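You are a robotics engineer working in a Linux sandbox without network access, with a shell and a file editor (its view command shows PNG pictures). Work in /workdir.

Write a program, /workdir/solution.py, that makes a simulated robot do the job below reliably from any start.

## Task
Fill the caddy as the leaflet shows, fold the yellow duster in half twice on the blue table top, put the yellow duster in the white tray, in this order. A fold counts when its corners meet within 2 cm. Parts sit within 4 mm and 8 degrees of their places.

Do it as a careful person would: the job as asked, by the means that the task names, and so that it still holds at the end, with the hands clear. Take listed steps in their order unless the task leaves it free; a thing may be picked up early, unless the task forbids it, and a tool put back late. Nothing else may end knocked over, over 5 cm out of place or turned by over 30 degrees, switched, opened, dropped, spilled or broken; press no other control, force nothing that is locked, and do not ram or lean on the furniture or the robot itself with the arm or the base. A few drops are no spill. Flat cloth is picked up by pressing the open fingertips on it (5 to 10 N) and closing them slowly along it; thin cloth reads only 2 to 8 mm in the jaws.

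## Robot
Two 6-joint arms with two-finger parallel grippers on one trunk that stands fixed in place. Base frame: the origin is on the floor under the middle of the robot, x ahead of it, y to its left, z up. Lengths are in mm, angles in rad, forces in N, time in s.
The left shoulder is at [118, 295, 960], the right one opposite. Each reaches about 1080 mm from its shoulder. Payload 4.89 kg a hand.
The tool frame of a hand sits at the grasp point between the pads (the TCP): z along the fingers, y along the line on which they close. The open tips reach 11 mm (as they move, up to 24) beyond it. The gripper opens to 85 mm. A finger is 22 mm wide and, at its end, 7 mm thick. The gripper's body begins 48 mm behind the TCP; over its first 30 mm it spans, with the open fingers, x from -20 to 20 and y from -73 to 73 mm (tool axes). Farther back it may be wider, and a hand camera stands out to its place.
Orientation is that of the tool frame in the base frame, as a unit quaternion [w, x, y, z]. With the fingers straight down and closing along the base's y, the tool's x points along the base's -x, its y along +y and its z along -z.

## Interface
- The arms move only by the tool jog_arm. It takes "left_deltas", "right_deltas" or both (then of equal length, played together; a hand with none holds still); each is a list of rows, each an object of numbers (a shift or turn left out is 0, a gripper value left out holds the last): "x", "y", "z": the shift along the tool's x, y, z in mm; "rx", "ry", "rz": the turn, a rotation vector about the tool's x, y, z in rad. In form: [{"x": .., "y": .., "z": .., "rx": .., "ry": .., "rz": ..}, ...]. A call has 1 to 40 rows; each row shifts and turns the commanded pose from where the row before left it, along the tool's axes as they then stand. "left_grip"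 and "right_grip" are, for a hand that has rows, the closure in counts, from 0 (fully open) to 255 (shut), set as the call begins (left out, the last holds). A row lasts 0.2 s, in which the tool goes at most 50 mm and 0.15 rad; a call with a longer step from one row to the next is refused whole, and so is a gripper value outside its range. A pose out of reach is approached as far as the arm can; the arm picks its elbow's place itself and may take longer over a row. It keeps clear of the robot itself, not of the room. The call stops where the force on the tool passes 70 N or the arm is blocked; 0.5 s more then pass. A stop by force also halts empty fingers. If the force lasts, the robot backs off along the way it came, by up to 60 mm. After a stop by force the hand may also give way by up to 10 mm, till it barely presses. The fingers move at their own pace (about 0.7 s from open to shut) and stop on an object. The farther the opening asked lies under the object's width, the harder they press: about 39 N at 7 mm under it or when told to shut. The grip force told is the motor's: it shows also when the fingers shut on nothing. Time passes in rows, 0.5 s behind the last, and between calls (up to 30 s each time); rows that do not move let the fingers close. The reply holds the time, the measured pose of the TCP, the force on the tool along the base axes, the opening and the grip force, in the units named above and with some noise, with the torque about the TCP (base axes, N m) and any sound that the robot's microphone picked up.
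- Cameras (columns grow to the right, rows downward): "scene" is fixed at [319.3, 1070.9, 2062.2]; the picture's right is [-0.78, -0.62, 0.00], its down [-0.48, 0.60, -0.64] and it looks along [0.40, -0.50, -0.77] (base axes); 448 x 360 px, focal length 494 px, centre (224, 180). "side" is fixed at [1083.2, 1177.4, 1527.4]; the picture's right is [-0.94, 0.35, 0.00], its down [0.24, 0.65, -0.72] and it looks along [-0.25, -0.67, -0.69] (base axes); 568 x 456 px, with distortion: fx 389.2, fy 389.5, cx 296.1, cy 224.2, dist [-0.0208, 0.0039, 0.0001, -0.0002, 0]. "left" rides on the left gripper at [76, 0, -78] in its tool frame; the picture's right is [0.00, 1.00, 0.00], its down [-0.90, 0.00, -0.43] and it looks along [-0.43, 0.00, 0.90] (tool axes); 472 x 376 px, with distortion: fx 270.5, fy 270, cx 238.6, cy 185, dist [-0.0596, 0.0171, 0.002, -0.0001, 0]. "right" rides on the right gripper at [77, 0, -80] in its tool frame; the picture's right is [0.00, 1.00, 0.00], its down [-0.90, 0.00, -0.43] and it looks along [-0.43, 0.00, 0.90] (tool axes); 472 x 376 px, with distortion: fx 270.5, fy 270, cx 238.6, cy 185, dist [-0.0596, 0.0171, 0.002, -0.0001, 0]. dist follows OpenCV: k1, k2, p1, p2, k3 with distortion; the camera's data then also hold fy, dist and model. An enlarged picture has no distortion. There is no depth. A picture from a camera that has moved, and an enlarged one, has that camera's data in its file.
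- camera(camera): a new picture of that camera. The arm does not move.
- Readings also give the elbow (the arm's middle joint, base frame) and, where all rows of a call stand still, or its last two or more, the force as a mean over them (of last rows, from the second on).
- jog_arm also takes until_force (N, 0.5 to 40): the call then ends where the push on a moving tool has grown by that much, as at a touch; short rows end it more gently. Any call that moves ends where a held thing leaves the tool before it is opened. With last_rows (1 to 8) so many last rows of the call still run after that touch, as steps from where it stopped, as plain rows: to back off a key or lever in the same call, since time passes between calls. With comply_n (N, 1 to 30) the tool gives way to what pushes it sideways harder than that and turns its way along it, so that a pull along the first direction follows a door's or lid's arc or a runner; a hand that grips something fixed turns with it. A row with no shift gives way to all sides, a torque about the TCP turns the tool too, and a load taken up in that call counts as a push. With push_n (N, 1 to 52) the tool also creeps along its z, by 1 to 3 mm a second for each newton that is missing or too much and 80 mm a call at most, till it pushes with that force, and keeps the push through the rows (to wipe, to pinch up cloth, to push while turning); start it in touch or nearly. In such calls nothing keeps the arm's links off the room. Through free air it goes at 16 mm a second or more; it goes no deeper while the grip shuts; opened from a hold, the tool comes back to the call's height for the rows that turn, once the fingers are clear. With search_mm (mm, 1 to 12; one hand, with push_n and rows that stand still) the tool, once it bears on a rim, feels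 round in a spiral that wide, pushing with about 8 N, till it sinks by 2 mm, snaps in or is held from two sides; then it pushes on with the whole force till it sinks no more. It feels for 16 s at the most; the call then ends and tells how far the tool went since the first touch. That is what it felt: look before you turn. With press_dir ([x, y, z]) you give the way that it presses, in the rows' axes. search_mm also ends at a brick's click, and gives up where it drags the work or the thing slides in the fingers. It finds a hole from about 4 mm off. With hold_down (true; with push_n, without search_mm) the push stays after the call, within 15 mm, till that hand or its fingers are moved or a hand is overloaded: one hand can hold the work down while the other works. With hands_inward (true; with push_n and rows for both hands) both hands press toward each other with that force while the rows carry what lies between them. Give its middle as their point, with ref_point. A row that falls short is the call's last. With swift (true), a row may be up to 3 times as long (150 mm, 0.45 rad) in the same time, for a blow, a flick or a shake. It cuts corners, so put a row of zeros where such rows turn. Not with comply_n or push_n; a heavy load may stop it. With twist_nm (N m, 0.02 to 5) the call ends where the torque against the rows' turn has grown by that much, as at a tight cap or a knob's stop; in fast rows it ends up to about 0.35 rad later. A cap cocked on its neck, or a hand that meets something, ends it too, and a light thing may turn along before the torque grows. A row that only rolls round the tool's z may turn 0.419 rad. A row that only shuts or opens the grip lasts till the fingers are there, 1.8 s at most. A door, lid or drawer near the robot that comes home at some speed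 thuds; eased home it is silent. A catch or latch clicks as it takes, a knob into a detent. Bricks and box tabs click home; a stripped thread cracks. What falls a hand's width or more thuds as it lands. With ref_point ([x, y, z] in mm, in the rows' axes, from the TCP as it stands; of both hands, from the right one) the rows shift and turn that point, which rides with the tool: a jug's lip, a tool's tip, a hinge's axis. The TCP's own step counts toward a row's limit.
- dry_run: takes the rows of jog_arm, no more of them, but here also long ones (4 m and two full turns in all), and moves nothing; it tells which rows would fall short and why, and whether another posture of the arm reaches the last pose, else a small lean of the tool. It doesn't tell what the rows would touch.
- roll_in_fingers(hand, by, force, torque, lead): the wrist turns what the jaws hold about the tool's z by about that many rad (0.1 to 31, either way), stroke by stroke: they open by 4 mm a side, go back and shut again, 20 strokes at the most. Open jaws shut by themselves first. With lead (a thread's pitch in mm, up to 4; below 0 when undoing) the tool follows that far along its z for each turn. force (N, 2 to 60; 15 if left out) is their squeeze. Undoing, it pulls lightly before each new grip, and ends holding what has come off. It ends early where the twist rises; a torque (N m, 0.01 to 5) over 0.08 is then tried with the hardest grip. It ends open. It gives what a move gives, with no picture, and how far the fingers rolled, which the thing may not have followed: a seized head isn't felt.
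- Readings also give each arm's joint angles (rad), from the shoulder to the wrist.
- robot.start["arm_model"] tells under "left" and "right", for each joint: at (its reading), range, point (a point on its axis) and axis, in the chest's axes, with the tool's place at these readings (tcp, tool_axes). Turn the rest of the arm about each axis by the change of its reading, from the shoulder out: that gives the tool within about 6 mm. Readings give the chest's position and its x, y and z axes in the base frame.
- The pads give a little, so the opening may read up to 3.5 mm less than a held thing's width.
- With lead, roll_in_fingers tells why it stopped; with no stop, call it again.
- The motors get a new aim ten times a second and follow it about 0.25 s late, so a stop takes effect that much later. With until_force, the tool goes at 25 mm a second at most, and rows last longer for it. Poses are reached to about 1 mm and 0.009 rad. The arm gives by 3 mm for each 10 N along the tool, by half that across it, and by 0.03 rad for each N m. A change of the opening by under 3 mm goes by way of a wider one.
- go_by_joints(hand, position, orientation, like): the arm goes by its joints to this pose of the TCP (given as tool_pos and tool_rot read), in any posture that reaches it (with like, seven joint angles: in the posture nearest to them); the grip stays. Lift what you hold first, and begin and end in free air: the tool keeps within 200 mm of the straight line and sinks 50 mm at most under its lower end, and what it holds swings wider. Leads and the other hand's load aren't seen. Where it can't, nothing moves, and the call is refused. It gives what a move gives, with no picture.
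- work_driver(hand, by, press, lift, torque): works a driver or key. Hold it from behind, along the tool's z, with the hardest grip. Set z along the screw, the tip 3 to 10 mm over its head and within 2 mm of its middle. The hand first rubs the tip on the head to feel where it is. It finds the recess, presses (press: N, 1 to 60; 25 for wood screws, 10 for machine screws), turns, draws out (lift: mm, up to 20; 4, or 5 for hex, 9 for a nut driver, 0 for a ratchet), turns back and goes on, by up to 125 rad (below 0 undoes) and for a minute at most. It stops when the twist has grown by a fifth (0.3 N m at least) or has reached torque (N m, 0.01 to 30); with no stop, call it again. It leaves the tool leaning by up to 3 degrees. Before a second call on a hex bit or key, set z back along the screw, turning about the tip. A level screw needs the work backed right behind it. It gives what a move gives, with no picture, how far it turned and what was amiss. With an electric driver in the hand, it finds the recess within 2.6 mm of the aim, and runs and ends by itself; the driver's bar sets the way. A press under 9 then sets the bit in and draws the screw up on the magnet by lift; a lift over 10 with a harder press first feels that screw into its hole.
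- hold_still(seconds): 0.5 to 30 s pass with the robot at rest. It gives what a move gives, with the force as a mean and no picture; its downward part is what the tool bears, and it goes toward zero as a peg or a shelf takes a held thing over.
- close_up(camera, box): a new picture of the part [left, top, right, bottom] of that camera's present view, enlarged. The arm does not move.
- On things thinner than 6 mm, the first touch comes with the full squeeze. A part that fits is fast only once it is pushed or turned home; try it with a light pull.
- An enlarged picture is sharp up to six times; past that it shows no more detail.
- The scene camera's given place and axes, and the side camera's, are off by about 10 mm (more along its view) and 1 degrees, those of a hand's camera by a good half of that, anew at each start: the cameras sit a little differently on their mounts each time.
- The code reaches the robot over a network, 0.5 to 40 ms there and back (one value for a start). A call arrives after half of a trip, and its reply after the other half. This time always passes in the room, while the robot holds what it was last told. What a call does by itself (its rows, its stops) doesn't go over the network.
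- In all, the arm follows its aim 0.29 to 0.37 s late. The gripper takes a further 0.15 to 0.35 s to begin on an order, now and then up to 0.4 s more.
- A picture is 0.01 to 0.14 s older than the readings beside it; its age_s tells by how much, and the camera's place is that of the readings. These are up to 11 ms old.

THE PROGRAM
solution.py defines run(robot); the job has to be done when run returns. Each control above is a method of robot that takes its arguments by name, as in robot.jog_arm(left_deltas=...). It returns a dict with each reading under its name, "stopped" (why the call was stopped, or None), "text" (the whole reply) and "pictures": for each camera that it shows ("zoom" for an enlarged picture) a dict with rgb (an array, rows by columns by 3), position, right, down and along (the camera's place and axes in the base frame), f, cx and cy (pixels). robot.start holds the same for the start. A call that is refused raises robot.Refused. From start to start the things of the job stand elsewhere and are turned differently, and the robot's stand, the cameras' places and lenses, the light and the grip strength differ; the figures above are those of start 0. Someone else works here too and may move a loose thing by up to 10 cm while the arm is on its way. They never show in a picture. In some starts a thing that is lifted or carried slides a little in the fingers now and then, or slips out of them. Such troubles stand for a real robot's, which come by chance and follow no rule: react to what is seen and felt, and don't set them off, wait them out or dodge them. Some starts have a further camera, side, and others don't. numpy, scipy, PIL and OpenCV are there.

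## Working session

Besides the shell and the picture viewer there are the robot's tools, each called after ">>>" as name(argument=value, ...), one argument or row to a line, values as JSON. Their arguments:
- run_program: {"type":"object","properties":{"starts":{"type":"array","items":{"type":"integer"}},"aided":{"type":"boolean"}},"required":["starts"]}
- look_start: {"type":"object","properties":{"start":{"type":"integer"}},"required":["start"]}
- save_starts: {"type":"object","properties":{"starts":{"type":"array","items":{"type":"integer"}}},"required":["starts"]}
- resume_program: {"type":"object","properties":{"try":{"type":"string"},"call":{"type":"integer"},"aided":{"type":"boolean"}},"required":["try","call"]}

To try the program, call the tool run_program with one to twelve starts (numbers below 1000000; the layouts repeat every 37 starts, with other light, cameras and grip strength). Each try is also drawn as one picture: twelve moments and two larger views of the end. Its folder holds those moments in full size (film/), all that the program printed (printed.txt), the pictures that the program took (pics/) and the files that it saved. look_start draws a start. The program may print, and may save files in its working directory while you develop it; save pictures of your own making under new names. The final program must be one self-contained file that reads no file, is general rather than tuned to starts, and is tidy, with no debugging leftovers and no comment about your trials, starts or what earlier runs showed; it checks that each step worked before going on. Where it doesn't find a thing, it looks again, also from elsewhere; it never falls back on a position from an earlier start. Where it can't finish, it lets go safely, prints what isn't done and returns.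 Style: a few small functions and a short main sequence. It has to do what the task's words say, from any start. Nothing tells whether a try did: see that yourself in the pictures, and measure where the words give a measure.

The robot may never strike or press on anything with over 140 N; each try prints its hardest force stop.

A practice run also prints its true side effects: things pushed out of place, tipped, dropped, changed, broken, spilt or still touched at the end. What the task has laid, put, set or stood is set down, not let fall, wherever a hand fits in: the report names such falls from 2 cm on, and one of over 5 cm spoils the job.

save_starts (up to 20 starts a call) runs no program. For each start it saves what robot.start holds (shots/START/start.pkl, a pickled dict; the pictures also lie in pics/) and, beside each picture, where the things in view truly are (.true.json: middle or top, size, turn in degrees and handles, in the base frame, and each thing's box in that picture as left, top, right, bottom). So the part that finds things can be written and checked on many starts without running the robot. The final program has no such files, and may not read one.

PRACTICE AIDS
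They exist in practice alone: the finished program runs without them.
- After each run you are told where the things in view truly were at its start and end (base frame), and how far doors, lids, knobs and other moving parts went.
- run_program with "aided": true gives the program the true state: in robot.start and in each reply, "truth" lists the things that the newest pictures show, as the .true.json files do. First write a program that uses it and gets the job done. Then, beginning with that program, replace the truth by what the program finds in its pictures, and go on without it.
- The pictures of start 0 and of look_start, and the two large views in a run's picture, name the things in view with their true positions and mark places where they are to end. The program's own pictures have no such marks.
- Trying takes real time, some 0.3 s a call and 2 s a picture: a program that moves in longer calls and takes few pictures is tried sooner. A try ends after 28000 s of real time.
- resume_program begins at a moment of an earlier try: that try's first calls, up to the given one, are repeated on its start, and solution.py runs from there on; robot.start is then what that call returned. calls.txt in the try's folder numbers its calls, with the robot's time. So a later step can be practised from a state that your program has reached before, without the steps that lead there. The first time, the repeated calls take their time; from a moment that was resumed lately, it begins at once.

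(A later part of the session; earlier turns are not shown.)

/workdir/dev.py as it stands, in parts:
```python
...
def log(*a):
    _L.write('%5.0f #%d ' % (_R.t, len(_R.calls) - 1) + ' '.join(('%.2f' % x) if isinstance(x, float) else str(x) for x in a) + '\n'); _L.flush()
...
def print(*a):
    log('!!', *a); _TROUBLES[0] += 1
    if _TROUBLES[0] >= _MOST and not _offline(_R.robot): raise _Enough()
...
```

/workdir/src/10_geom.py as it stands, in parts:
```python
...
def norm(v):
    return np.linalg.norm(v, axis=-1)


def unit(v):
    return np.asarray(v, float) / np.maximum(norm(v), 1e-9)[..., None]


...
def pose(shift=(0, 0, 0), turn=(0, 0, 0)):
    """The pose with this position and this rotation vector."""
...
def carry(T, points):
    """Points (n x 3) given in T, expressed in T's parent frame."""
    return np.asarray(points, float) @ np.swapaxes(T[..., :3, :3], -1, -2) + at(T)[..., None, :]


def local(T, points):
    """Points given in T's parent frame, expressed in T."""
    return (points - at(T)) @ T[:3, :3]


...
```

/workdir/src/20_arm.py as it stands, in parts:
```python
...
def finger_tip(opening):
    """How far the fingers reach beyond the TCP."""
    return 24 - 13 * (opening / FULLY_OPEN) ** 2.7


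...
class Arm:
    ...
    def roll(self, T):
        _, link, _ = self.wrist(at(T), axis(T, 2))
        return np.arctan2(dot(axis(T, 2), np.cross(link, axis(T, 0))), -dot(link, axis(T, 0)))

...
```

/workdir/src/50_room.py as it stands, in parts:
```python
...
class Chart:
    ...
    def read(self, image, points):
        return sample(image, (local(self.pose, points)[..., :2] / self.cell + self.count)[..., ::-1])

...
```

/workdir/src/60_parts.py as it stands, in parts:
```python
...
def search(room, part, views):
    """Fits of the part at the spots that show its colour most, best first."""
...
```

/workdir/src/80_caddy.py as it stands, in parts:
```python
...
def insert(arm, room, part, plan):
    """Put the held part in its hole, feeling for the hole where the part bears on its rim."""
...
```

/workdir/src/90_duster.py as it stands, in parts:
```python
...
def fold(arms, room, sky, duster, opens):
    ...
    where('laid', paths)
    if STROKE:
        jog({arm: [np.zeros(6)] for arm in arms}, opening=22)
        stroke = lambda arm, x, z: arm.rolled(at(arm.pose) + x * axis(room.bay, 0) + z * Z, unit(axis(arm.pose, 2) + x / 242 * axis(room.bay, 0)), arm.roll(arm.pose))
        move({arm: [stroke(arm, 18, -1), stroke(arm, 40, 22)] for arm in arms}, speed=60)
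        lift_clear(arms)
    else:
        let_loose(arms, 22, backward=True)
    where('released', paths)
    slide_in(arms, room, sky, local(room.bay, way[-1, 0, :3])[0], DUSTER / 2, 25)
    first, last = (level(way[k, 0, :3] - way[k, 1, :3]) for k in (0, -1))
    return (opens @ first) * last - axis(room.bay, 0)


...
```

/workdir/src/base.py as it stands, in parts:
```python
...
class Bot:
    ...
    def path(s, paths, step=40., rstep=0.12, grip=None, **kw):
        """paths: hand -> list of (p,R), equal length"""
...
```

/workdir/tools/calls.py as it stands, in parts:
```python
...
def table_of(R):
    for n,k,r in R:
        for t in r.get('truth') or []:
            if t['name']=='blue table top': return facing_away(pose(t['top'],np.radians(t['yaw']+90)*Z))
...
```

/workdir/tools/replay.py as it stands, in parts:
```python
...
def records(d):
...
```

```bash
cd /workdir; cat old/v038/exp.py; diff old/v038/90_duster.py src/90_duster.py | grep '^<' | cut -c1-200; diff old/v038/87_lanes.py src/87_lanes.py; cat tools/folds.py
```

```text
_MOST = 4
ASIDE, HINT, OPEN = 0, 0, (70, 70)
def where(tag, paths):
    arm = next(iter(paths)); _R.camera(camera=arm.name)
    log('  ' + tag, state(), 'tips', tf([tip(a) for a in paths]))
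def closed_side(room, duster):
    middles = (duster.corners + np.roll(duster.corners, 1, axis=0)) / 2
    k = np.argmax(middles @ G.closed)
    return middles[k], level(middles[k] - middles[k - 2])
def tray_lanes(room, offset=0): return room.tray @ pose((4 - TRAY_HEIGHT) * Z, np.outer(np.arange(4) * np.pi / 2 + offset, Z))
def blocked(room, sky, points): return np.mean(~room.on(points, 'table') | (sky.top(points, 10) > sky.base + 12))
INTO = ((-95, 72, 0.1), (-16, 52, 0.14), (52, 12, 0.2))
def carry_in(paths, sky, opening=48):
    pinch(paths, sky, opening, SEVERAL_LAYERS); where('pinched', paths)
    follow(paths, 1, -2, speed=90); where('at rim', paths)
    follow(paths, -2, speed=90); where('laid', paths)
    let_loose(paths, 22, backward=True)
def tray_turned(arms, room, sky, duster):
    _, out = closed_side(room, duster); choices, stands = [], []
    for lane in tray_lanes(room):
        stand = lane @ pose((-215, 0, -4)); turn = wrapped(bearing(axis(lane, 0)) - bearing(out)); mid = duster.corners.mean(axis=0)
        way = [steps_at((mid + t * (at(stand) - mid))[None] * (1, 1, 0) + sky.base * Z, bearing(out) + np.pi / 2 + s * turn) for t, s in ((0, 0), (0.15, 0.5), (0.3, 1), (1, 1))]
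        choices.append((norm(at(stand) - mid) / 100 + 20 * blocked(room, sky, carry(stand, grid(np.linspace(-84, 84, 7), np.linspace(-84, 84, 7), [0]))), arms[:1], way)); stands.append(stand)
    paths, way = easiest(sky, choices); arm = arms[0]; G.stand = stand = min(stands, key=lambda s: norm(at(s) - way[-1, 0, :3]))
    touch_down(paths, sky, FULLY_OPEN); dz = (at(arm.pose) - at(paths[arm][0]))[2]
    P = paths[arm]; arm.go(*[shifted(T, (at(P[0])[2] - at(T)[2] + dz) * Z) for T in P[1:]], speed=60, push_n=3)
    let_loose([arm], FULLY_OPEN)
    duster = see_duster(arms, room, sky, at(stand), 8); G.closed = axis(stand, 0); middle, out = closed_side(room, duster)
    start = grips(room, middle[None] - 19 * out, out) + (0, 0, 0, 0, 0.14); lane = stand @ pose((215, 0, 4)); turn = wrapped(bearing(axis(lane, 0)) - bearing(out))
    way = [start, start + (0, 0, 60, 0, 0)] + [steps_at(carry(lane, [(x, 0, z)]), bearing(out) + turn, tilt) for x, z, tilt in INTO]
    carry_in(easiest(sky, [(0, arms[:1], way)])[0], sky)
def tray_corner(arms, room, sky, duster):
    k = np.argmin(norm(duster.corners - true_corners().mean(axis=0))); out = level(duster.corners[k] - duster.corners[k - 2])
    start, choices = grips(room, duster.corners[[k]] - 28 * out, out) + (0, 0, 0, 0, 0.14), []
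    for lane in tray_lanes(room, np.pi / 4):
        turn = wrapped(bearing(axis(lane, 0)) - bearing(out))
        down = [steps_at(carry(lane, [(x, 0, z)]), bearing(out) + turn, tilt) for x, z, tilt in ((-270, 250, 0), (-260, 205, 0), (-190, 150, 0), (-110, 110, 0.07), (0, 70, 0.14), (80, 12, 0.2))]
        way = [start, start + (0, 0, 60, 0, 0), start + np.r_[-80 * out[:2], 250, 0, 0], *down]
        choices.append((0.3 * abs(turn) + 20 * blocked(room, sky, carry(lane, grid(np.linspace(-290, -170, 5), [-40, 0, 40], [0]))), arms[:1], way))
    carry_in(easiest(sky, choices)[0], sky)
def tray_trailer(arms, room, sky, duster):
    f1 = axis(room.bay, 1) * np.sign((duster.middle - true_corners().mean(axis=0)) @ axis(room.bay, 1))
    if f1 @ (at(room.tray) - duster.middle) > 0: G.closed = f1; log('F1 leads')
    middle, out = closed_side(room, duster); start, choices = grips(room, middle[None] - 19 * out, out) + (0, 0, 0, 0, 0.14), []
    for lane in tray_lanes(room):
        a, d = start[0, :3] - 95 * out, carry(lane, [(-215, 0, -4)])[0]; reach = 0.4 * norm(d - a)
        b, c = a + reach * out, d - reach * axis(lane, 0); t = np.linspace(0, 1, 9)[1:, None]
        tail = (1 - t) ** 3 * a + 3 * t * (1 - t) * ((1 - t) * b + t * c) + t ** 3 * d
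        ahead = level((1 - t) ** 2 * (b - a) + 2 * t * (1 - t) * (c - b) + t ** 2 * (d - c))
        angles = np.unwrap(np.r_[start[0, 3], bearing(ahead)])[1:]
        curve = steps_at(tail + 80 * ahead + Z * np.minimum(35 + 50 * t, 72), angles, 0.14)[:, None]
        way = [start, start + (0, 0, 30, 0, 0), *curve] + [steps_at(carry(lane, [(x, 0, z)]), angles[-1], tilt) for x, z, tilt in INTO]
        choices.append((np.abs(np.diff(angles)).max() + norm(d - a) / 100 + 20 * blocked(room, sky, np.r_[tail, tail + 60 * ahead]), arms[:1], way))
    carry_in(easiest(sky, choices)[0], sky)
def _run(robot):
    global HINT, OPEN
    arms, room = cloth_room(robot)
    k = ticket(arms[0].name); G.most = 17; j = k + (arms[0].side < 0)
    OPEN, tray = ((70, 70), (52, 56))[j % 2], (tray_turned, tray_corner, tray_trailer)[k % 3]
    HINT = 3 * arms[0].side
    log('variant', k, OPEN, tray.__name__)
    room.duster[:], room.bay = False, find_bay(room); near = carry(room.bay, [DUSTER / 2 * X])[0]; made = 0; G.closed = axis(room.bay, 0); patted = False
    for n in range(15):
        sky = Skyline(room, PARTS)
        try:
            duster = see_duster(arms, room, sky, near, 2 + 3 * made)
            if made == 0 and not patted and duster.share > 0.97 and duster.ragged < 22:
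                pat_corners(arms[0], room, sky, duster); patted = True
            elif made == 0 and not duster.lies_folded(0):
                if n > 7: return
                patted = False; spread_out(arms, room, sky, duster)
            elif made < 2:
                fold(arms, room, sky, duster); made += 1
            else:
                find_tray(arms[0], room, sky); tray(arms, room, sky, duster); see_duster(arms, room, sky, at(room.tray), 12); find_tray(arms[0], room, sky); return
        except Trouble as trouble:
            print(trouble)
            with suppress(Trouble): put_down(arms, room, sky)
< INSET, CORNER_OPENING = 23, 42
< ANY_LAYERS, SEVERAL_LAYERS = (0.9, 15), (3, 15)
< def corner_grips(room, duster, tips, aside=0):
<     """Steps that pinch a ridge across each of these tips."""
<     outward = duster.outward[tips]
<     return grips(room, duster.tips[tips] - 11 * outward + np.cross(Z, outward) * np.reshape(aside, (-1, 1)), outward)
<                for cost, way in enumerate(trailing(corner_grips(room, duster, [k]), diagonal(room, arm.side)))]
<     pinch(paths, sky, CORNER_OPENING, ANY_LAYERS)
<     """Lift the duster by two crisp tips far apart, draw it out between them, and lay it down folded on that line."""
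<             way = laying(corner_grips(room, duster, ends, [7 * arm.side for arm in arms]), 405, diagonal(room, -side), side, FROM_THE_DIAGONAL)
<     pinch(paths, sky, CORNER_OPENING, ANY_LAYERS)
<         yield 2 * short - 12 * inward @ axis(room.bay, 0) + HINT * inward @ axis(room.bay, 1), start, np.zeros((2, 3)), DUSTER - 2 * INSET
< def slide(arm, room, sky, first, last):
<     """Press on the duster in the bay, and slide it in from one x to another."""
<     way = [grips(room, carry(room.bay, [(x, 0, 0)]), axis(room.bay, 1)) for x in (first, last)]
<     paths, _ = easiest(sky, [(0, [arm], way)])
<     touch_down(paths, sky, FULLY_OPEN)
<     arm.go(shifted(paths[arm][1], at(arm.pose) - at(paths[arm][0])), speed=60, push_n=5)
<     pinch(paths, sky, CORNER_OPENING, ANY_LAYERS)
<     end = local(room.bay, way[-3, 0, :3])[0]
<     if end < SHEET_ENDS[0] - 1:
<         park(arms[1])
<         slide(arms[0], room, sky, end - 70, SHEET_ENDS[0] - 70)
< def spread_out(arms, room, sky, duster):
<     """Get the duster one step nearer to lying flat."""
<     if duster.legs():
<         lay_as_sheet(arms, room, sky, leg_holds(room, duster))
<     elif duster.share > 0.55:
<         lay_as_sheet(arms, room, sky, edge_holds(room, duster))
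<     else:
< def fold(arms, room, sky, duster):
<     """Lift the duster by the line on which it is to be folded, and draw it, hanging in half, onto the table."""
<         for end in (180, 160, 150, 142) if across > 0.8 * DUSTER else ():
<             way = laying(start, norm(b - a) * 1.025 - 2 * INSET, room.bay, arms[0].side, over_the_edge(DUSTER / 2 - 15, end))
<             choices.append((abs(across - DUSTER) / 5 + cuts[on_top].max() / 5 - end / 40, arms, way))
<     paths, _ = easiest(sky, choices)
<     pinch(paths, sky, OPEN[duster.share < 0.7], ANY_LAYERS if duster.share > 0.7 else SEVERAL_LAYERS, evenly=True)
<     where('pinched', paths)
<     follow(paths, 7, speed=100)
<     let_loose(arms, 22, backward=True)
< def put_in_tray(arms, room, duster, closed_side):
<     """Take the folded duster by the middle of its closed side and draw it over the tray's rim; returns that side's way."""
<     sky = Skyline(room, PARTS)
<     middles = (duster.corners + np.roll(duster.corners, 1, axis=0)) / 2
<     k = np.argmax(middles @ closed_side)
<     out = level(middles[k] - middles[k - 2])
<     start, choices = grips(room, middles[k:k + 1] - 19 * out, out) + (0, 0, 0, 0, 0.14), []
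<     for lane in room.tray @ pose((4 - TRAY_HEIGHT) * Z, np.outer(np.arange(4) * np.pi / 2, Z)):
<         turn = wrapped(bearing(axis(lane, 0)) - bearing(out))
<         down = [steps_at(carry(lane, [(x, 0, z)]), bearing(out) + turn, tilt)
<                 for x, z, tilt in ((-180, 187, 0), (-175, 140, 0), (-95, 107, 0.07), (-16, 68, 0.14), (52, 12, 0.2))]
<         way = [start, start + (0, 0, 60, 0, 0), start + (0, 0, 170, 0, 0), *down]
<         choices += [(0.3 * abs(turn) + cost, [arm], way) for cost, arm in enumerate(arms)]
<     if arms[0] not in paths:
<         park(arms[0])
<     pinch(paths, sky, 48, SEVERAL_LAYERS)
<     follow(paths, 1, 4, speed=130)
<     follow(paths, 4, speed=100)
<     return heading(way[-1, 0, 3])
< 
< 
< def fold_and_put_away(arms, room):
<     """Look at the duster, take the step that its shape calls for, and so on till it lies folded in the tray."""
<     room.duster[:], room.bay = False, find_bay(room)
<     near, made, closed_side = carry(room.bay, [DUSTER / 2 * X])[0], 0, None
<     for _ in range(18):
<         sky = Skyline(room, PARTS)
<         try:
<             duster = see_duster(arms, room, sky, near, 2 + 3 * made)
<             folds = max((times for times in range(made + 1) if duster.lies_folded(times)), default=None)
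<             near, made = carry(room.bay, [DUSTER / 2 * X])[0], folds or 0
<             if folds is None:
<                 spread_out(arms, room, sky, duster)
<             elif folds < 2:
<                 fold(arms, room, sky, duster)
<                 made, closed_side = folds + 1, axis(room.bay, 0)
<             else:
<                 find_tray(arms[0], room, sky)
<                 if in_the_tray(room, duster):
<                     return
<                 closed_side, near = put_in_tray(arms, room, duster, closed_side), at(room.tray)
<         except Trouble as trouble:
<             print(trouble)
<             with suppress(Trouble):
<                 put_down(arms, room, sky)
<     print("the duster does not lie folded twice in the tray")
9a10
> INTO_THE_TRAY = [(-270, 245, 0), (-260, 195, 0), (-190, 145, 0), (-110, 105, 0.1), (0, 65, 0.3), (79, 12, 0.55)]
12,14c13,15
< def over_the_edge(length, end):
<     """The profile that lets cloth of this length hang free in front of the table and draws it over the edge."""
<     return [(-55, length + 40, 0), (-55, 50, 0), (10, 38, 0.3), (end / 2, 25, 0.5), (end, 12, 0.6)]
---
> def as_a_fold(end, tilt):
>     """The profile that lets the doubled duster hang free in front of the table, and draws it over the edge."""
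>     return [(-55, DUSTER / 2 + 25, 0), (-55, 50, 0), (10, 36, tilt / 2), (end, 12, tilt)]
"""folds.py batch...: per fold: pinch centring, readings, per-corner offsets (long +, outward +)"""
import sys,re; sys.path.insert(0,'/workdir/tools')
from calls import *
def corners(r,T):
    for t in r.get('truth') or []:
        if t['name']=='yellow duster' and t.get('own_corners'): return local(T,np.array(t['own_corners'],float))
def tips(r,T):
    out=[]
    for a in ('left','right'):
        P=pose(r[a+'_tool_pos'],Rotation.from_quat(np.roll(r[a+'_tool_rot'],-1)).as_rotvec()); out.append((local(T,carry(P,[finger_tip(r[a+'_grip_width'])*Z])[0]),T[:3,:3].T@P[:3,2],r[a+'_grip_width']))
    return out
for b in sys.argv[1:]:
  for d in sorted(glob.glob(f'/workdir/runs/{b}_start*')):
    R=records(d); T=table_of(R); L=open(d+'/log.txt').read().split('\n'); top=None
    for i,l in enumerate(L):
        m=re.search(r'#(\d+) +way fold ',l)
        if not m: continue
        c=int(m.group(1)); nxt=[x for x in L[i+1:] if 'SEE' in x or '!!' in x]
        if not nxt or '!!' in nxt[0]: continue
        e=int(re.search(r'#(\d+)',nxt[0]).group(1))
        C0=next(x for x in (corners(R[k][2],T) for k in range(c,0,-1)) if x is not None); C1=next(x for x in (corners(R[k][2],T) for k in range(e,0,-1)) if x is not None)
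        k0=next(k for k in range(c,e) if R[k][1].get('left_grip')==255); kr=next(k for k in range(k0+1,e) if 150<R[k][1].get('left_grip',255)<200)
        op=R[k0-1][2]['left_grip_width']; P0=np.array([t[0] for t in tips(R[k0-1][2],T)]); E=tips(next(R[k][2] for k in range(kr-1,0,-1) if R[k][0]=='jog_arm'),T); P1=np.array([t[0] for t in E])
        u=unit((P0[0]-P0[1])*[1,1,0]); n=np.cross(u,Z); v=unit((P1[0]-P1[1])*[1,1,0]); f=np.cross(v,Z)   # n -> f (forward side = underside)
        under=(C0-P0.mean(0))@n>0; two=np.sort(norm(C0[:,None]-C0)[np.triu_indices(4,1)])[1]<70
        lng=-(C1-P1.mean(0))@f; lat=(C1-P1.mean(0))@v
        hang=[corners(R[k][2],T) for k in range(k0,kr) if R[k][0]=='camera']; H=hang[1][:,2] if len(hang)>2 and hang[1] is not None else np.zeros(4)
        s=''
        if not two:
            top=~under; left=(C0-P0.mean(0))@u>0
            for h,side in ((0,left),(1,~left)):
                if (side&under).sum()!=1 or (side&~under).sum()!=1: continue
                a,bb=np.flatnonzero(side&~under)[0],np.flatnonzero(side&under)[0]; sg=1-2*h
                s+=' |%s w%.1f off%+3.0f len%3.0f top-under: hang%+3.0f long%+3.0f out%+3.0f z%2.0f/%2.0f'%('LR'[h],E[h][2],(P0[h]-C0[side].mean(0))@n,norm(C0[a]-C0[bb]),H[bb]-H[a],lng[a]-lng[bb],sg*(lat[a]-lat[bb]),C1[a,2],C1[bb,2])
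        elif top is not None:
            o=[np.flatnonzero(q)[0] for q in (top&under,~top&under,~top&~under,top&~under) if q.any()]
            off=[(p-C0.mean(0))@n for p in P0]; sg=np.sign(lat.mean()); h=int(sg<0)
            fm=lambda x:','.join('%d'%round(y) for y in x[o]-x.mean())
            s=' w%.1f(open) %.1f off%+.0f %+.0f lean%+.0f | Au,Bu,Bt,At before long %s out %s | hang %s long %s out %s z %s SPREAD %d'%(E[h][2],E[1-h][2],off[h],off[1-h],np.degrees(np.arcsin(-E[h][1]@f)),fm(np.abs((C0-C0.mean(0))@n)),fm(sg*(C0-C0.mean(0))@u),fm(-H),fm(lng),fm(sg*lat),','.join('%d'%z for z in C1[o,2]),norm(C1[:,None]-C1).max())
        print(d[-12:].split('/')[-1].replace('_start','_'),'F%d'%(1+two),'o%d'%op,s)
```

```bash
cd /workdir; python3 tools/folds.py 036 037 038 041 2>&1 | cut -c1-220; ls runs | sed 's/_start.*//' | uniq -c | tr '\n' ' '
```

```text
036_10 F1 o71  |L w2.7 off -5 len300 top-under: hang +0 long -2 out -2 z 4/ 2 |R w3.1 off -5 len330 top-under: hang +0 long -8 out -4 z13/ 1
036_10 F2 o71  w4.3(open) 3.6 off-1 -1 lean+13 | Au,Bu,Bt,At before long -2,2,1,-1 out -7,1,4,2 | hang 0,0,0,0 long -2,2,1,-1 out -1,1,-1,1 z 3,5,7,7 SPREAD 5
036_20 F1 o70  |L w3.2 off +4 len325 top-under: hang +0 long +2 out +7 z 6/ 1 |R w3.4 off +5 len321 top-under: hang +0 long +7 out-16 z 1/ 1
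036_22 F1 o71  |L w2.9 off -1 len333 top-under: hang +0 long -1 out +1 z 2/ 1 |R w3.6 off +2 len333 top-under: hang +0 long +9 out-10 z 1/ 4
036_4 F1 o70  |L w2.7 off -2 len329 top-under: hang +0 long +8 out-12 z 1/ 1 |R w2.7 off +3 len333 top-under: hang +0 long -1 out +2 z 6/ 1
036_4 F2 o70  w4.3(open) 3.7 off+3 +3 lean-22 | Au,Bu,Bt,At before long -6,6,-1,1 out 4,-3,0,-1 | hang 0,0,0,0 long -15,4,4,7 out 6,-4,-1,-1 z 4,1,3,7 SPREAD 23
036_7 F1 o71  |L w3.5 off +2 len317 top-under: hang +0 long-12 out+23 z 1/ 1 |R w4.1 off +5 len331 top-under: hang +0 long+22 out-24 z 1/ 3
036_9 F1 o70  |L w2.9 off -3 len322 top-under: hang +0 long +5 out -8 z 4/ 1 |R w3.2 off -2 len328 top-under: hang +0 long +0 out +4 z 7/ 1
036_9 F2 o71  w4.2(open) 4.6 off+1 +1 lean-22 | Au,Bu,Bt,At before long -4,4,-2,2 out 4,-1,-2,-2 | hang 0,0,0,0 long -14,4,4,7 out 5,-1,-4,-1 z 1,1,3,9 SPREAD 22
038_10 F1 o52  |L w10.0 off -4 len327 top-under: hang-22 long-20 out -8 z17/ 1 |R w2.3 off +5 len331 top-under: hang +3 long +1 out -3 z 2/ 1
038_10 F2 o56  w3.6(open) 3.4 off-0 -0 lean+15 | Au,Bu,Bt,At before long -2,2,4,-4 out 1,0,9,-11 | hang -5,19,-3,-11 long -7,19,-2,-10 out 5,-19,13,2 z 1,11,2,18 SPREAD 39
038_12 F1 o52  |L w2.7 off -0 len327 top-under: hang+19 long+24 out-29 z 9/ 1 |R w2.7 off -2 len336 top-under: hang-23 long-21 out+23 z 6/ 1
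038_12 F2 o56  w10.0(open) 5.3 off-0 -0 lean-22 | Au,Bu,Bt,At before long -14,14,-11,11 out 6,-18,17,-4 | hang -31,21,23,-13 long -27,16,21,-10 out 38,-45,-30,37 z 1,-14,-16,5 SPREAD 95
038_17 F1 o52  |L w2.9 off +3 len330 top-under: hang +3 long +8 out -1 z 6/ 1 |R w3.3 off -2 len329 top-under: hang +2 long -4 out -1 z13/ 1
038_17 F2 o56  w3.6(open) 3.3 off-1 -1 lean-23 | Au,Bu,Bt,At before long -1,1,0,0 out 6,-2,0,-4 | hang -4,13,-1,-8 long -12,11,0,1 out 8,-9,1,0 z 1,3,3,17 SPREAD 28
038_18 F1 o52  |L w2.2 off +0 len332 top-under: hang +7 long +6 out-14 z 2/ 1 |R w3.1 off -3 len335 top-under: hang-23 long-23 out+13 z 8/ 1
038_20 F1 o52  |L w2.5 off +0 len325 top-under: hang+13 long+13 out-27 z12/ 1 |R w3.0 off -0 len332 top-under: hang +1 long +4 out +9 z 2/ 1
038_20 F2 o56  w2.8(open) 3.2 off-4 -4 lean+7 | Au,Bu,Bt,At before long 5,-5,14,-14 out -1,-4,-4,9 | hang -7,17,21,-32 long -9,20,22,-33 out 23,-42,-22,41 z 5,3,1,12 SPREAD 98
038_22 F1 o70  |L w2.3 off +5 len325 top-under: hang+16 long-21 out+10 z11/ 1 |R w3.3 off -5 len333 top-under: hang +2 long +0 out-13 z 3/ 2
038_22 F2 o71  w5.0(open) 3.9 off-4 -4 lean+7 | Au,Bu,Bt,At before long -6,6,-4,4 out 2,3,8,-13 | hang -6,11,-11,5 long -11,6,-4,10 out 4,2,9,-14 z 1,1,3,13 SPREAD 30
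038_34 F1 o52  |L w2.5 off +1 len334 top-under: hang +5 long -2 out -1 z11/ 1 |R w2.4 off +2 len334 top-under: hang+13 long+12 out-10 z 1/ 2
038_34 F2 o56  w4.1(open) 3.3 off-1 -1 lean+22 | Au,Bu,Bt,At before long -5,5,0,0 out 1,-11,6,4 | hang -5,3,2,0 long -8,3,4,1 out 2,-4,2,1 z 4,2,4,14 SPREAD 13
038_6 F1 o71  |L w2.7 off -2 len323 top-under: hang +1 long+10 out -6 z 1/ 1 |R w2.5 off -1 len332 top-under: hang +3 long -3 out +3 z 7/ 1
038_6 F2 o70  w4.3(open) 4.0 off-1 -1 lean-29 | Au,Bu,Bt,At before long -3,3,-1,1 out 5,-4,1,-2 | hang -8,4,4,0 long -12,2,4,5 out 7,1,-4,-4 z 1,1,2,13 SPREAD 23
038_7 F1 o70  |L w2.5 off +3 len323 top-under: hang +4 long -5 out +3 z 6/ 1 |R w3.8 off +0 len328 top-under: hang -1 long -4 out -7 z 8/ 1
038_7 F2 o69  w3.9(open) 3.2 off+5 +5 lean+32 | Au,Bu,Bt,At before long 2,-2,4,-4 out 12,17,-13,-16 | hang -3,1,8,-6 long -4,3,7,-6 out -6,-1,3,4 z 1,8,12,13 SPREAD 18
041_10 F1 o39  |L w2.2 off -5 len335 top-under: hang +0 long -4 out +2 z 6/ 5 |R w2.3 off -2 len329 top-under: hang +0 long -4 out -4 z 6/ 0
041_10 F2 o69  w10.5(open) 3.6 off-0 -0 lean+0 | Au,Bu,Bt,At before long -2,2,0,0 out -3,1,3,-1 | hang 0,0,0,0 long -26,21,19,-14 out 62,-75,-35,48 z 1,3,-3,5 SPREAD 145
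041_15 F1 o71  |L w3.1 off -1 len333 top-under: hang +0 long-11 out +6 z17/ 6 |R w2.8 off -2 len333 top-under: hang +0 long +3 out -7 z 4/ 5
041_17 F1 o71  |L w3.1 off -0 len330 top-under: hang +0 long+11 out +4 z 5/ 1 |R w3.1 off -4 len328 top-under: hang +0 long+13 out-10 z 5/ 1
041_18 F1 o71  |L w3.4 off +1 len329 top-under: hang +0 long -2 out +4 z 3/ 1 |R w3.2 off -6 len325 top-under: hang +0 long-11 out -9 z 4/ 1
041_20 F1 o39  |L w2.2 off -5 len330 top-under: hang +0 long-11 out-27 z20/ 1 |R w1.8 off -2 len329 top-under: hang +0 long -4 out +5 z 1/ 1
041_34 F1 o70  |L w2.7 off -6 len328 top-under: hang +0 long -6 out-12 z16/ 1 |R w2.8 off -3 len332 top-under: hang +0 long +0 out +5 z15/13
041_34 F2 o71  w4.1(open) 3.9 off-1 -1 lean+29 | Au,Bu,Bt,At before long 1,-1,5,-5 out -1,1,2,-2 | hang 0,0,0,0 long -5,-3,12,-4 out 4,5,-5,-4 z 1,3,8,19 SPREAD 19
041_4 F1 o75  |L w3.3 off -2 len329 top-under: hang +0 long -6 out+11 z 3/ 5 |R w3.1 off +1 len335 top-under: hang +0 long+13 out-16 z 8/ 3
041_7 F1 o70  |L w2.9 off +1 len325 top-under: hang +0 long -2 out -6 z12/ 1 |R w2.8 off -1 len337 top-under: hang +0 long +0 out +3 z 3/ 1
041_7 F2 o70  w4.3(open) 3.1 off-0 -0 lean+36 | Au,Bu,Bt,At before long -3,3,-1,1 out -3,-2,2,3 | hang 0,0,0,0 long -10,7,9,-6 out 6,-10,-7,11 z 1,1,2,1 SPREAD 25
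      1 002       1 004       1 005       3 006       5 007       1 008       1 009       1 010       1 011       1 012      12 013       6 014       4 015       1 016       8 017       8 018      10 019       2 020      12 021       1 022       1 023       1 024       1 025       1 026       1 027       1 028       1 029       1 030       1 031       8 032      10 033      10 034      12 035      12 036      12 037      12 038       8 039       6 040      12 041 
```

```bash
cd /workdir; cat > tools/stages.py <<'EOF'
"""stages.py batch...: per fold and logged stage: corner offsets (long: away from the crease; out: toward hand 0's end)"""
import sys,re; sys.path.insert(0,'/workdir/tools')
from calls import *
def corners(r,T):
    for t in r.get('truth') or []:
        if t['name']=='yellow duster' and t.get('own_corners'): return local(T,np.array(t['own_corners'],float))
def tips(r,T):
    out=[]
    for a in ('left','right'):
        P=pose(r[a+'_tool_pos'],Rotation.from_quat(np.roll(r[a+'_tool_rot'],-1)).as_rotvec()); out.append((local(T,carry(P,[finger_tip(r[a+'_grip_width'])*Z])[0]),T[:3,:3].T@P[:3,2],r[a+'_grip_width']))
    return out
def last(R,c,T): return next(x for x in (corners(R[k][2],T) for k in range(c,0,-1)) if x is not None)
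only=[a for a in sys.argv[1:] if a in('F1','F2')]
for b in [a for a in sys.argv[1:] if a not in only]:
  for d in sorted(glob.glob(f'/workdir/runs/{b}_start*' if '_' not in b else '/workdir/runs/'+b.replace('_','_start'))):
    R=records(d); T=table_of(R); L=open(d+'/log.txt').read().split('\n')
    for i,l in enumerate(L):
        m=re.search(r'#(\d+) +way fold ',l)
        if not m: continue
        c=int(m.group(1)); C0=last(R,c,T)
        k0=next((k for k in range(c,len(R)) if R[k][1].get('left_grip')==255),None)
        if k0 is None: continue
        P0=np.array([t[0] for t in tips(R[k0-1][2],T)]); n=np.cross(unit((P0[0]-P0[1])*[1,1,0]),Z); u=np.cross(Z,n)
        under=(C0-P0.mean(0))@n>0; two=np.sort(norm(C0[:,None]-C0)[np.triu_indices(4,1)])[1]<70
        if not two: top=~under; left=(C0-P0.mean(0))@u>0
        if only and 'F%d'%(1+two) not in only: continue
        print(d.split('/')[-1].replace('_start','_'),'F%d'%(1+two),'o%d'%R[k0-1][2]['left_grip_width'],'w',*['%.1f'%t[2] for t in tips(R[k0][2],T)]); f=None
        for x in L[i+1:]:
            if re.search(r'way (fold|lay|fetch|tray|put_in|carry)',x) or '!!' in x: break
            m=re.search(r'#(\d+) +(hanging|laid\S*|released|SEE)(.*)',x)
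            if not m: continue
            e=int(m.group(1)); C=last(R,e,T); tag=m.group(2); info=''
            if tag!='SEE' and tag!='released' or f is None:
                E=tips(next(R[k][2] for k in range(e,0,-1) if R[k][0]=='jog_arm'),T); v=unit((E[0][0]-E[1][0])*[1,1,0]); f=np.cross(v,Z); M=(E[0][0]+E[1][0])/2
                info='x%d z%d,%d tilt %d,%d w%.1f,%.1f'%(M[0],E[0][0][2],E[1][0][2],*[np.degrees(np.arcsin(-t[1]@f)) for t in E],E[0][2],E[1][2])
            if tag=='SEE': info=re.sub(r' +',' ',m.group(3))[:28]
            lng=-C[:,2] if tag=='hanging' else -(C-M)@f; lat=(C-M)@v; z=(C-M)@f if tag=='hanging' else C[:,2]
            try:
              if not two:
                s=''
                for h,side in ((0,left),(1,~left)):
                    a,bb=np.flatnonzero(side&~under)[0],np.flatnonzero(side&under)[0]
                    s+='|%+3.0f %+3.0f z%2.0f/%2.0f '%(lng[a]-lng[bb],(1-2*h)*(lat[a]-lat[bb]),z[a],z[bb])
              else:
                o=[np.flatnonzero(q)[0] for q in (top&under,~top&under,~top&~under,top&~under)]; fm=lambda x:','.join('%d'%round(y) for y in x[o]-x.mean())
                s='long %s out %s z %s S%d'%(fm(lng),fm(np.sign(lat.mean())*lat),','.join('%d'%y for y in z[o]),norm(C[:,None]-C).max())
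              print('   %-8s'%tag,s,info)
            except IndexError: pass
EOF
python3 tools/stages.py 038_6 038_7 038_22 038_34 038_17 041_7 041_34 041_17 041_15 041_4 041_18 041_12 2>&1 | cut -c1-150
```

```text
038_6 F1 o71 w 2.5 3.6
   hanging  | +1  -5 z 8/11 | +3  +2 z-12/27  x-364 z188,189 tilt 0,0 w2.5,2.5
   laid     |+11  -5 z 1/ 1 | -2  +4 z 7/ 1  x-167 z11,13 tilt -30,34 w2.7,2.5
   SEE      |+10  -6 z 1/ 1 | -3  +3 z 7/ 1   0.50 [167. 336.] rag 7 F1 [
038_6 F2 o70 w 5.0 5.2
   hanging  long -8,4,4,0 out 6,1,-6,-1 z 18,12,10,-19 S39 x-364 z191,192 tilt 0,0 w4.3,4.0
   laid     long -12,2,5,6 out 6,2,-4,-4 z 1,1,3,13 S24 x-168 z14,14 tilt -29,37 w4.3,4.0
   SEE      long -12,2,4,5 out 7,1,-4,-4 z 1,1,2,13 S23  0.26 [170. 174.] rag 9 F2 [
038_7 F1 o70 w 2.5 3.8
   hanging  | +4 +13 z14/25 | -1  -5 z 7/22  x-378 z189,190 tilt 0,0 w2.5,3.8
   laid     | -5  +3 z 6/ 1 | -4  -7 z 9/ 1  x-143 z13,13 tilt 34,29 w2.5,3.8
   SEE      | -5  +3 z 6/ 1 | -4  -7 z 8/ 1   0.49 [165. 336.] rag 7 [-25
038_7 F2 o69 w 4.4 5.3
   hanging  long -3,1,8,-6 out -10,1,7,2 z 7,-5,-6,-12 S25 x-378 z194,193 tilt 0,0 w3.9,3.2
   laid     long -4,2,8,-6 out -6,-2,4,4 z 1,8,12,12 S18 x-142 z17,17 tilt 31,27 w3.9,3.2
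   SEE      long -4,3,7,-6 out -6,-1,3,4 z 1,8,12,13 S18  0.25 [166. 174.] rag 11 F2 
038_22 F1 o70 w 5.2 3.8
   hanging  |+16  +0 z 6/32 | +2  -0 z 2/12  x-363 z189,188 tilt 0,0 w2.3,3.3
   laid     |-21 +11 z11/ 1 | +0 -12 z 3/ 2  x-129 z12,13 tilt 22,7 w2.3,3.3
   SEE      |-21 +10 z11/ 1 | +0 -13 z 3/ 2   0.51 [176. 342.] rag 15 [-2
038_22 F2 o71 w 6.6 5.0
   hanging  long -6,11,-11,5 out 0,-2,13,-11 z 13,7,5,-7 S32 x-363 z193,191 tilt 0,0 w3.9,5.0
   laid     long -12,6,-5,10 out 3,2,8,-13 z 1,1,3,12 S29 x-130 z15,17 tilt 21,7 w3.9,5.0
   SEE      long -11,6,-4,10 out 4,2,9,-14 z 1,1,3,13 S30  0.26 [171. 177.] rag 16 [-2
038_34 F1 o52 w 3.0 2.8
   hanging  | +5  +8 z 2/35 |+13 -15 z-2/ 1  x-366 z189,187 tilt 0,0 w2.5,2.4
   laid     | -1  -2 z11/ 1 |+11 -10 z 1/ 2  x-130 z9,13 tilt 34,29 w2.5,2.4
   SEE      | -2  -1 z11/ 1 |+12 -10 z 1/ 2   0.49 [165. 337.] rag 7 [-26
038_34 F2 o56 w 3.4 4.1
   hanging  long -5,3,2,0 out 2,0,0,-1 z 11,13,10,-15 S29 x-366 z193,190 tilt -6,7 w3.3,4.1
   laid     long -8,3,4,1 out 1,-3,2,1 z 3,2,4,15 S15 x-130 z17,14 tilt 33,22 w3.3,4.1
   SEE      long -8,3,4,1 out 2,-4,2,1 z 4,2,4,14 S13  0.25 [166. 168.] rag 7 F2 [
038_17 F1 o52 w 2.9 3.8
   hanging  | +3  +2 z 4/10 | +2  -1 z-10/31  x-365 z188,189 tilt 0,0 w2.9,3.3
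   laid     | +8  -1 z 7/ 1 | -4  -1 z13/ 1  x-131 z11,10 tilt -22,34 w2.9,3.3
   SEE      | +8  -1 z 6/ 1 | -4  -1 z13/ 1   0.48 [166. 337.] rag 5 [-26
038_17 F2 o56 w 5.4 3.3
   hanging  long -4,13,-1,-8 out 10,-11,-4,6 z 9,7,6,-20 S38 x-366 z192,192 tilt 0,0 w3.6,3.3
   laid     long -11,11,-1,1 out 8,-9,1,0 z 1,3,3,16 S28 x-151 z15,15 tilt -22,35 w3.6,3.3
   SEE      long -12,11,0,1 out 8,-9,1,0 z 1,3,3,17 S28  0.25 [167. 174.] rag 11 F2 
041_7 F1 o70 w 4.4 2.8
   hanging  | +6 -10 z-14/47 | -1  +5 z 4/ 7  x-365 z190,189 tilt 0,0 w2.9,2.8
   laid     | -3  -5 z11/ 1 | +0  +3 z 3/ 1  x-143 z13,12 tilt 33,29 w2.9,2.8
   released | -2  -6 z12/ 1 | +0  +3 z 3/ 1  
   SEE      | -2  -6 z12/ 1 | +0  +3 z 3/ 1   0.49 [163. 337.] rag 6 [-27
   SEE      | -1  -6 z12/ 1 | +1  +3 z 3/ 1   0.50 [164. 337.] rag 3 F1 [
041_7 F2 o70 w 4.3 3.1
   hanging  long -10,10,8,-8 out 8,-14,-9,15 z 18,1,-6,-4 S35 x-364 z192,195 tilt -7,7 w4.3,3.1
   laid     long -9,7,8,-5 out 6,-10,-7,11 z 1,1,2,1 S25 x-144 z16,19 tilt 36,27 w4.3,3.1
   released long -10,7,9,-6 out 6,-10,-7,11 z 1,1,2,1 S25 
   SEE      long -10,7,9,-6 out 6,-10,-7,11 z 1,1,2,1 S25  0.26 [171. 179.] rag 16 [-2
   SEE      long -9,7,8,-5 out 7,-9,-6,8 z 1,1,2,4 S22  0.26 [170. 179.] rag 15 [-2
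   SEE      long -14,1,4,10 out -13,11,11,-8 z -37,-26,-26,-24 S31  0.25 [170. 179.] rag 29 [-3
   hanging  long 206,-56,-60,-90 out -16,-1,-1,18 z -86,4,4,-11 S308 x-331 z239,336 tilt 0,0 w3.9,22.0
041_34 F1 o70 w 2.7 3.3
   hanging  | +2 -12 z 7/24 | +1  +6 z14/15  x-365 z186,187 tilt 0,0 w2.7,2.8
   laid     | -6 -13 z15/ 1 | +0  +4 z15/13  x-144 z11,11 tilt 34,30 w2.7,2.8
   released | -6 -12 z16/ 1 | +0  +5 z15/13  
   SEE      | -6 -12 z16/ 1 | +0  +5 z15/13   0.51 [167. 336.] rag 4 F1 [
   SEE      | -4 -10 z12/ 1 | -2  +1 z 7/ 6   0.51 [166. 336.] rag 2 F1 [
041_34 F2 o71 w 4.4 11.1
   hanging  long -3,-2,13,-9 out -2,6,-4,1 z 18,13,4,-10 S29 x-366 z190,190 tilt 0,0 w4.4,4.2
   laid     long -5,-3,12,-4 out 4,5,-5,-4 z 1,3,8,19 S19 x-145 z17,14 tilt 33,29 w3.9,4.1
   released long -5,-3,12,-4 out 4,5,-5,-4 z 1,3,8,19 S19 
   SEE      long -5,-3,12,-4 out 4,5,-5,-4 z 1,3,8,19 S19  0.26 [173. 173.] rag 11 F2 
   SEE      long -4,-1,12,-7 out 3,5,-5,-2 z 1,3,9,19 S21  0.27 [171. 176.] rag 10 [-2
   SEE      long -5,-3,8,0 out 5,4,-10,2 z -22,-21,-17,7 S29  0.25 [173. 174.] rag 21 [-3
   hanging  long 12,10,-16,-6 out -4,-4,8,0 z -1,-1,-13,-1 S32 x-332 z235,335 tilt 0,0 w4.0,22.3
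041_17 F1 o71 w 4.1 3.1
   hanging  | +1  +4 z-11/-6 | -2 -21 z16/20  x-366 z189,189 tilt 0,0 w3.1,3.1
   laid     | +8  +4 z-49/-50 |+13 -14 z-53/-58  x-236 z13,11 tilt 0,34 w3.1,3.1
   released |+10  +4 z-76/-66 | -1 -14 z-78/-68  
   SEE      |+11  +4 z 5/ 1 |+13 -10 z 5/ 1   0.51 [173. 337.] rag 8 F1 [
   SEE      |+13  +4 z 3/ 1 |+16  -4 z 2/ 1   0.51 [169. 337.] rag 8 F1 [
041_17 F2 o70 w 5.8 3.1
   hanging  long -4,-4,14,-6 out 17,-3,-17,3 z 7,2,-5,2 S41 x-365 z192,193 tilt 0,0 w3.2,3.1
   laid     long -10,-4,11,4 out 24,2,-23,-3 z -39,-39,-64,-48 S57 x-235 z14,16 tilt 0,43 w3.2,3.1
   released long 56,25,-46,-34 out 20,-10,-17,7 z -737,-736,-739,-729 S108 
041_15 F1 o71 w 3.1 4.2
   hanging  |-29 +11 z-12/19 | -1 -13 z 9/ 3  x-365 z191,189 tilt 0,0 w3.1,2.8
   laid     | +8 +10 z-39/-53 | -4  -9 z-56/-52  x-235 z12,12 tilt 0,0 w3.1,2.8
   released | +8  +9 z-40/-53 | -4  -9 z-57/-53  
   SEE      |-11  +6 z17/ 6 | +3  -7 z 4/ 5   0.46 [155. 341.] rag 12 [-2
   SEE      |-10  +5 z16/ 5 | +4  -6 z 6/ 4   0.47 [154. 341.] rag 9 [-28
041_15 F2 o71 w 4.4 11.0
   hanging  long -4,10,-2,-4 out 1,-22,13,8 z 10,24,5,-11 S48 x-365 z193,193 tilt 0,0 w4.1,4.1
   laid     long -5,-15,5,14 out 1,-19,10,9 z -43,-56,-42,-41 S43 x-235 z16,18 tilt 0,0 w4.1,3.7
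   released long -7,-53,-40,100 out -1,-34,4,31 z -737,-730,-738,-739 S167 
041_4 F1 o75 w 3.2 3.1
   hanging  |-12 +14 z 6/-5 | -2  -9 z 4/19  x-363 z189,189 tilt 0,0 w2.7,3.1
   laid     | +4 +10 z-36/-45 |+16 -15 z-59/-48  x-234 z12,12 tilt 0,0 w3.3,3.1
   released | +2 +11 z-47/-53 |+11 -13 z-67/-54  
   SEE      | -6 +11 z 3/ 5 |+13 -16 z 8/ 3   0.51 [168. 341.] rag 13 F1 
   SEE      | -7 +11 z 3/ 5 |+16 -16 z 7/ 3   0.51 [168. 345.] rag 15 [-3
041_4 F2 o70 w 9.6 5.8
   hanging  long -12,19,18,-25 out 17,-26,-38,47 z 6,-7,-19,-2 S96 x-363 z192,192 tilt -6,7 w9.0,4.1
   laid     long -3,-7,8,3 out 15,-32,-28,45 z -58,-84,-83,-44 S86 x-234 z15,18 tilt 0,0 w8.7,4.1
   released long -66,-44,16,95 out 8,-12,-24,28 z -739,-735,-739,-734 S162 
041_18 F1 o71 w 3.4 4.2
   hanging  | +3  +9 z-4/-2 | -9  -4 z-8/15  x-364 z189,188 tilt 0,0 w3.4,3.2
   laid     | +5  +6 z-53/-54 |+18  -3 z-48/-61  x-234 z12,11 tilt 0,34 w3.4,3.2
   released | +4  +5 z-67/-66 |+14  -4 z-57/-69  
   SEE      | -2  +4 z 3/ 1 |-11  -9 z 4/ 1   0.47 [158. 340.] rag 6 [-29
   SEE      | -1  +4 z 3/ 1 |-11  -9 z 4/ 1   0.47 [156. 337.] rag 4 [-29
041_18 F2 o70 w 6.1 7.7
   hanging  long 1,5,6,-12 out 6,-1,-1,-4 z 15,13,11,-1 S23 x-364 z194,191 tilt 0,7 w4.0,5.2
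   laid     long -5,-3,1,7 out 4,-1,2,-5 z -47,-49,-47,-28 S24 x-235 z15,18 tilt 0,42 w4.0,5.2
   released long -38,-9,-20,66 out 14,11,-22,-3 z -739,-739,-739,-739 S105 
```

```bash
cd /workdir; for s in 6 7 34 22 17 10; do echo == $s; grep -a -A12 -e "way tray" runs/038_start$s/log.txt | cut -c1-170 | grep -v "dry run" | head -16; done; grep -a -B1 -A8 "way" runs/031_start52*/log.txt | tail -30 | cut -c1-200
```

```text
== 6
  399 #206  way tray_turned r [-217,-38] [14,-209] lean [[0, 0]]
  430 #221 SEE 0.26 [170. 173.] rag 9  F2 [131,-185,1 127,-199,1 127,-179,14 127,-180,2] SPREAD 24 
  430 #222  way tray_turned r [-19,-263] [-132,-432] lean [[8, 11]]
  442 #228  w 3.4/24
  442 #229   pinched [130,-184,1 127,-199,1 122,-188,16 126,-180,2] SPREAD 19 tips [-17,-262,13]
  444 #231   at rim [77,-265,1 74,-279,1 74,-276,12 74,-260,2] SPREAD 19 tips [-53,-311,76]
  447 #233   laid [19,-349,6 16,-363,5 13,-371,18 15,-346,7] SPREAD 27 tips [-132,-431,17]
  459 #243 SEE 0.26 [169. 177.] rag 9  [19,-349,6 16,-363,5 14,-370,19 14,-345,7] SPREAD 28 
  462 #246  tray [-104,-389,22] corners in it [[101, -80], [88, -86], [80, -88], [101, -74]]
  462 #246 end, cpu 29.18
== 7
  562 #267  way tray_turned l [-173,-42] [-85,-186] lean [[0, 0]]
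  590 #282 SEE 0.26 [169. 174.] rag 13  F2 [-5,-119,1 4,-122,12 5,-109,13 -1,-113,8] SPREAD 18 
  590 #283  way tray_turned l [-91,-253] [-109,-452] lean [[8, 26]]
  608 #293 !! the fingers took [1.8] mm of the duster
  621 #303 SEE 0.25 [168. 173.] rag 8  F2 [-5,-120,1 1,-129,10 5,-112,14 -1,-117,10] SPREAD 18 
  625 #306  tray [-104,-402,22] corners in it [[72, 289], [80, 281], [82, 298], [76, 293]]
  625 #307  way tray_turned l [-86,-188] [-84,-187] lean [[0, 0]]
  650 #322 SEE 0.25 [168. 173.] rag 8  F2 [-4,-119,1 2,-128,10 5,-112,14 -1,-116,10] SPREAD 17 
  650 #323  way tray_turned l [-92,-251] [-109,-453] lean [[8, 26]]
  661 #329  w 3.4/32
  661 #330   pinched [-3,-124,1 -1,-137,9 4,-119,15 -2,-123,11] SPREAD 19 tips [-91,-249,10]
  664 #332   at rim [0,-224,1 1,-242,8 7,-225,9 3,-222,8] SPREAD 20 tips [-96,-308,79]
  666 #334   laid [-8,-330,5 -7,-355,14 -2,-337,10 -9,-330,14] SPREAD 26 tips [-108,-452,19]
  679 #344 SEE 0.26 [170. 175.] rag 7  F2 [-8,-330,5 -7,-354,14 -2,-336,10 -9,-330,14] SPREAD 25 
  681 #347  tray [-101,-402,22] corners in it [[86, 80], [89, 56], [93, 74], [85, 80]]
  681 #347 end, cpu 38.94
== 34
  436 #217  way tray_corner l [-245,-99] [-121,-504] lean [[8, 38]]
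  458 #227 !! the fingers took [2.3] mm of the duster
  471 #237 SEE 0.25 [166. 168.] rag 8  F2 [-261,-115,10 -259,-111,3 -259,-107,3 -253,-117,3] SPREAD 11 
  475 #240  tray [-76,-440,22] corners in it [[-140, 347], [-138, 351], [-137, 355], [-133, 344]]
  475 #241  way tray_corner l [-248,-101] [-124,-504] lean [[8, 30]]
  486 #246   weak 5.2/5
  488 #247   weak 6.9/1
  491 #249  w 4.3/25
  491 #250   pinched [-248,-103,32 -249,-101,23 -252,-97,25 -243,-107,21] SPREAD 14 tips [-245,-101,11]
  502 #253   at rim [-18,-348,137 -16,-349,128 -20,-345,127 -9,-354,130] SPREAD 14 tips [-9,-352,118]
  505 #254   moved folded green t-shirt [  9.  -8. -21.] 0
  505 #255   moved folded green t-shirt [-9.  8. 21.] 0
  505 #255   moved folded green t-shirt [  9.  -8. -21.] 0
  505 #255   laid [-133,-497,40 -132,-499,31 -137,-496,31 -125,-504,34] SPREAD 14 tips [-126,-505,22]
  506 #256   moved folded green t-shirt [-9.  8. 21.] 0
  506 #256   moved folded green t-shirt [  9.  -8. -21.] 0
== 22
  453 #242  way tray_corner l [-245,-97] [-14,-307] lean [[8, 37]]
  467 #248  w 3.8/20
  467 #249   pinched [-254,-93,41 -255,-119,5 -249,-95,12 -240,-104,13] SPREAD 44 tips [-245,-97,13]
  480 #252   at rim [-149,-440,147 -286,-467,4 -137,-451,123 -146,-444,117] GAPS 12 29 tips [-142,-448,120]
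  483 #254   laid [-25,-297,47 -255,-424,8 -9,-309,26 -17,-302,19] GAPS 12 29 tips [-13,-306,22]
  496 #264 SEE 0.31 [177. 305.] rag 50  [5,-279,28 -255,-424,8 20,-289,8 -1,-291,9] GAPS 21 23 
  498 #267  tray [-67,-366,22] corners in it [[-84, 76], [50, -190], [-73, 91], [-72, 70]]
  498 #267 end, cpu 32.36
== 17
  479 #243  way tray_trailer r [-204,-102] [-136,-430] lean [[8, 11]]
  496 #253 !! the fingers took [2.9] mm of the duster
  509 #263 SEE 0.25 [167. 173.] rag 16  [-264,52,1 -276,36,17 -276,40,4 -287,32,3] SPREAD 30 
  513 #266  tray [-141,-378,22] corners in it [[-440, -78], [-426, -91], [-430, -91], [-423, -102]]
  513 #266 F1 leads
  513 #267  way tray_trailer r [-203,-102] [-136,-430] lean [[8, 11]]
  524 #273  w 3.4/37
  524 #274   pinched [-263,42,1 -274,23,17 -276,29,5 -286,21,3] SPREAD 31 tips [-203,-102,15]
  529 #276   at rim [-229,-179,1 -237,-200,16 -240,-195,5 -249,-205,3] SPREAD 32 tips [-150,-284,77]
  532 #278   laid [-211,-279,5 -223,-315,22 -225,-310,7 -232,-315,7] SPREAD 42 tips [-135,-431,17]
  544 #288 SEE 0.27 [172. 192.] rag 26  [-211,-280,5 -223,-316,22 -225,-311,7 -231,-316,7] SPREAD 41 
  547 #291  tray [-141,-378,22] corners in it [[-105, -59], [-70, -74], [-75, -76], [-71, -83]]
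  547 #291 end, cpu 33.51
== 10
  758 #349  way tray_trailer l [-113,-40] [-42,-461] lean [[8, 23]]
  772 #355  w 10.3/19
  772 #356   pinched [-250,-120,1 -243,-116,17 -252,-128,2 -275,-96,12] SPREAD 40 tips [-113,-40,10]
  778 #358   at rim [-152,-220,1 -148,-226,16 -160,-219,1 -131,-192,13] SPREAD 41 tips [-62,-316,76]
  780 #360   laid [-121,-320,7 -116,-335,22 -127,-322,7 -97,-313,31] SPREAD 39 tips [-42,-460,21]
  793 #370 SEE 0.27 [178. 180.] rag 14  [-121,-320,7 -116,-335,22 -127,-321,6 -97,-313,31] SPREAD 39 
  796 #373  tray [78,-574,22] corners in it [[-278, -164], [-262, -161], [-278, -170], [-282, -139]]
  796 #373 end, cpu 44.29
```

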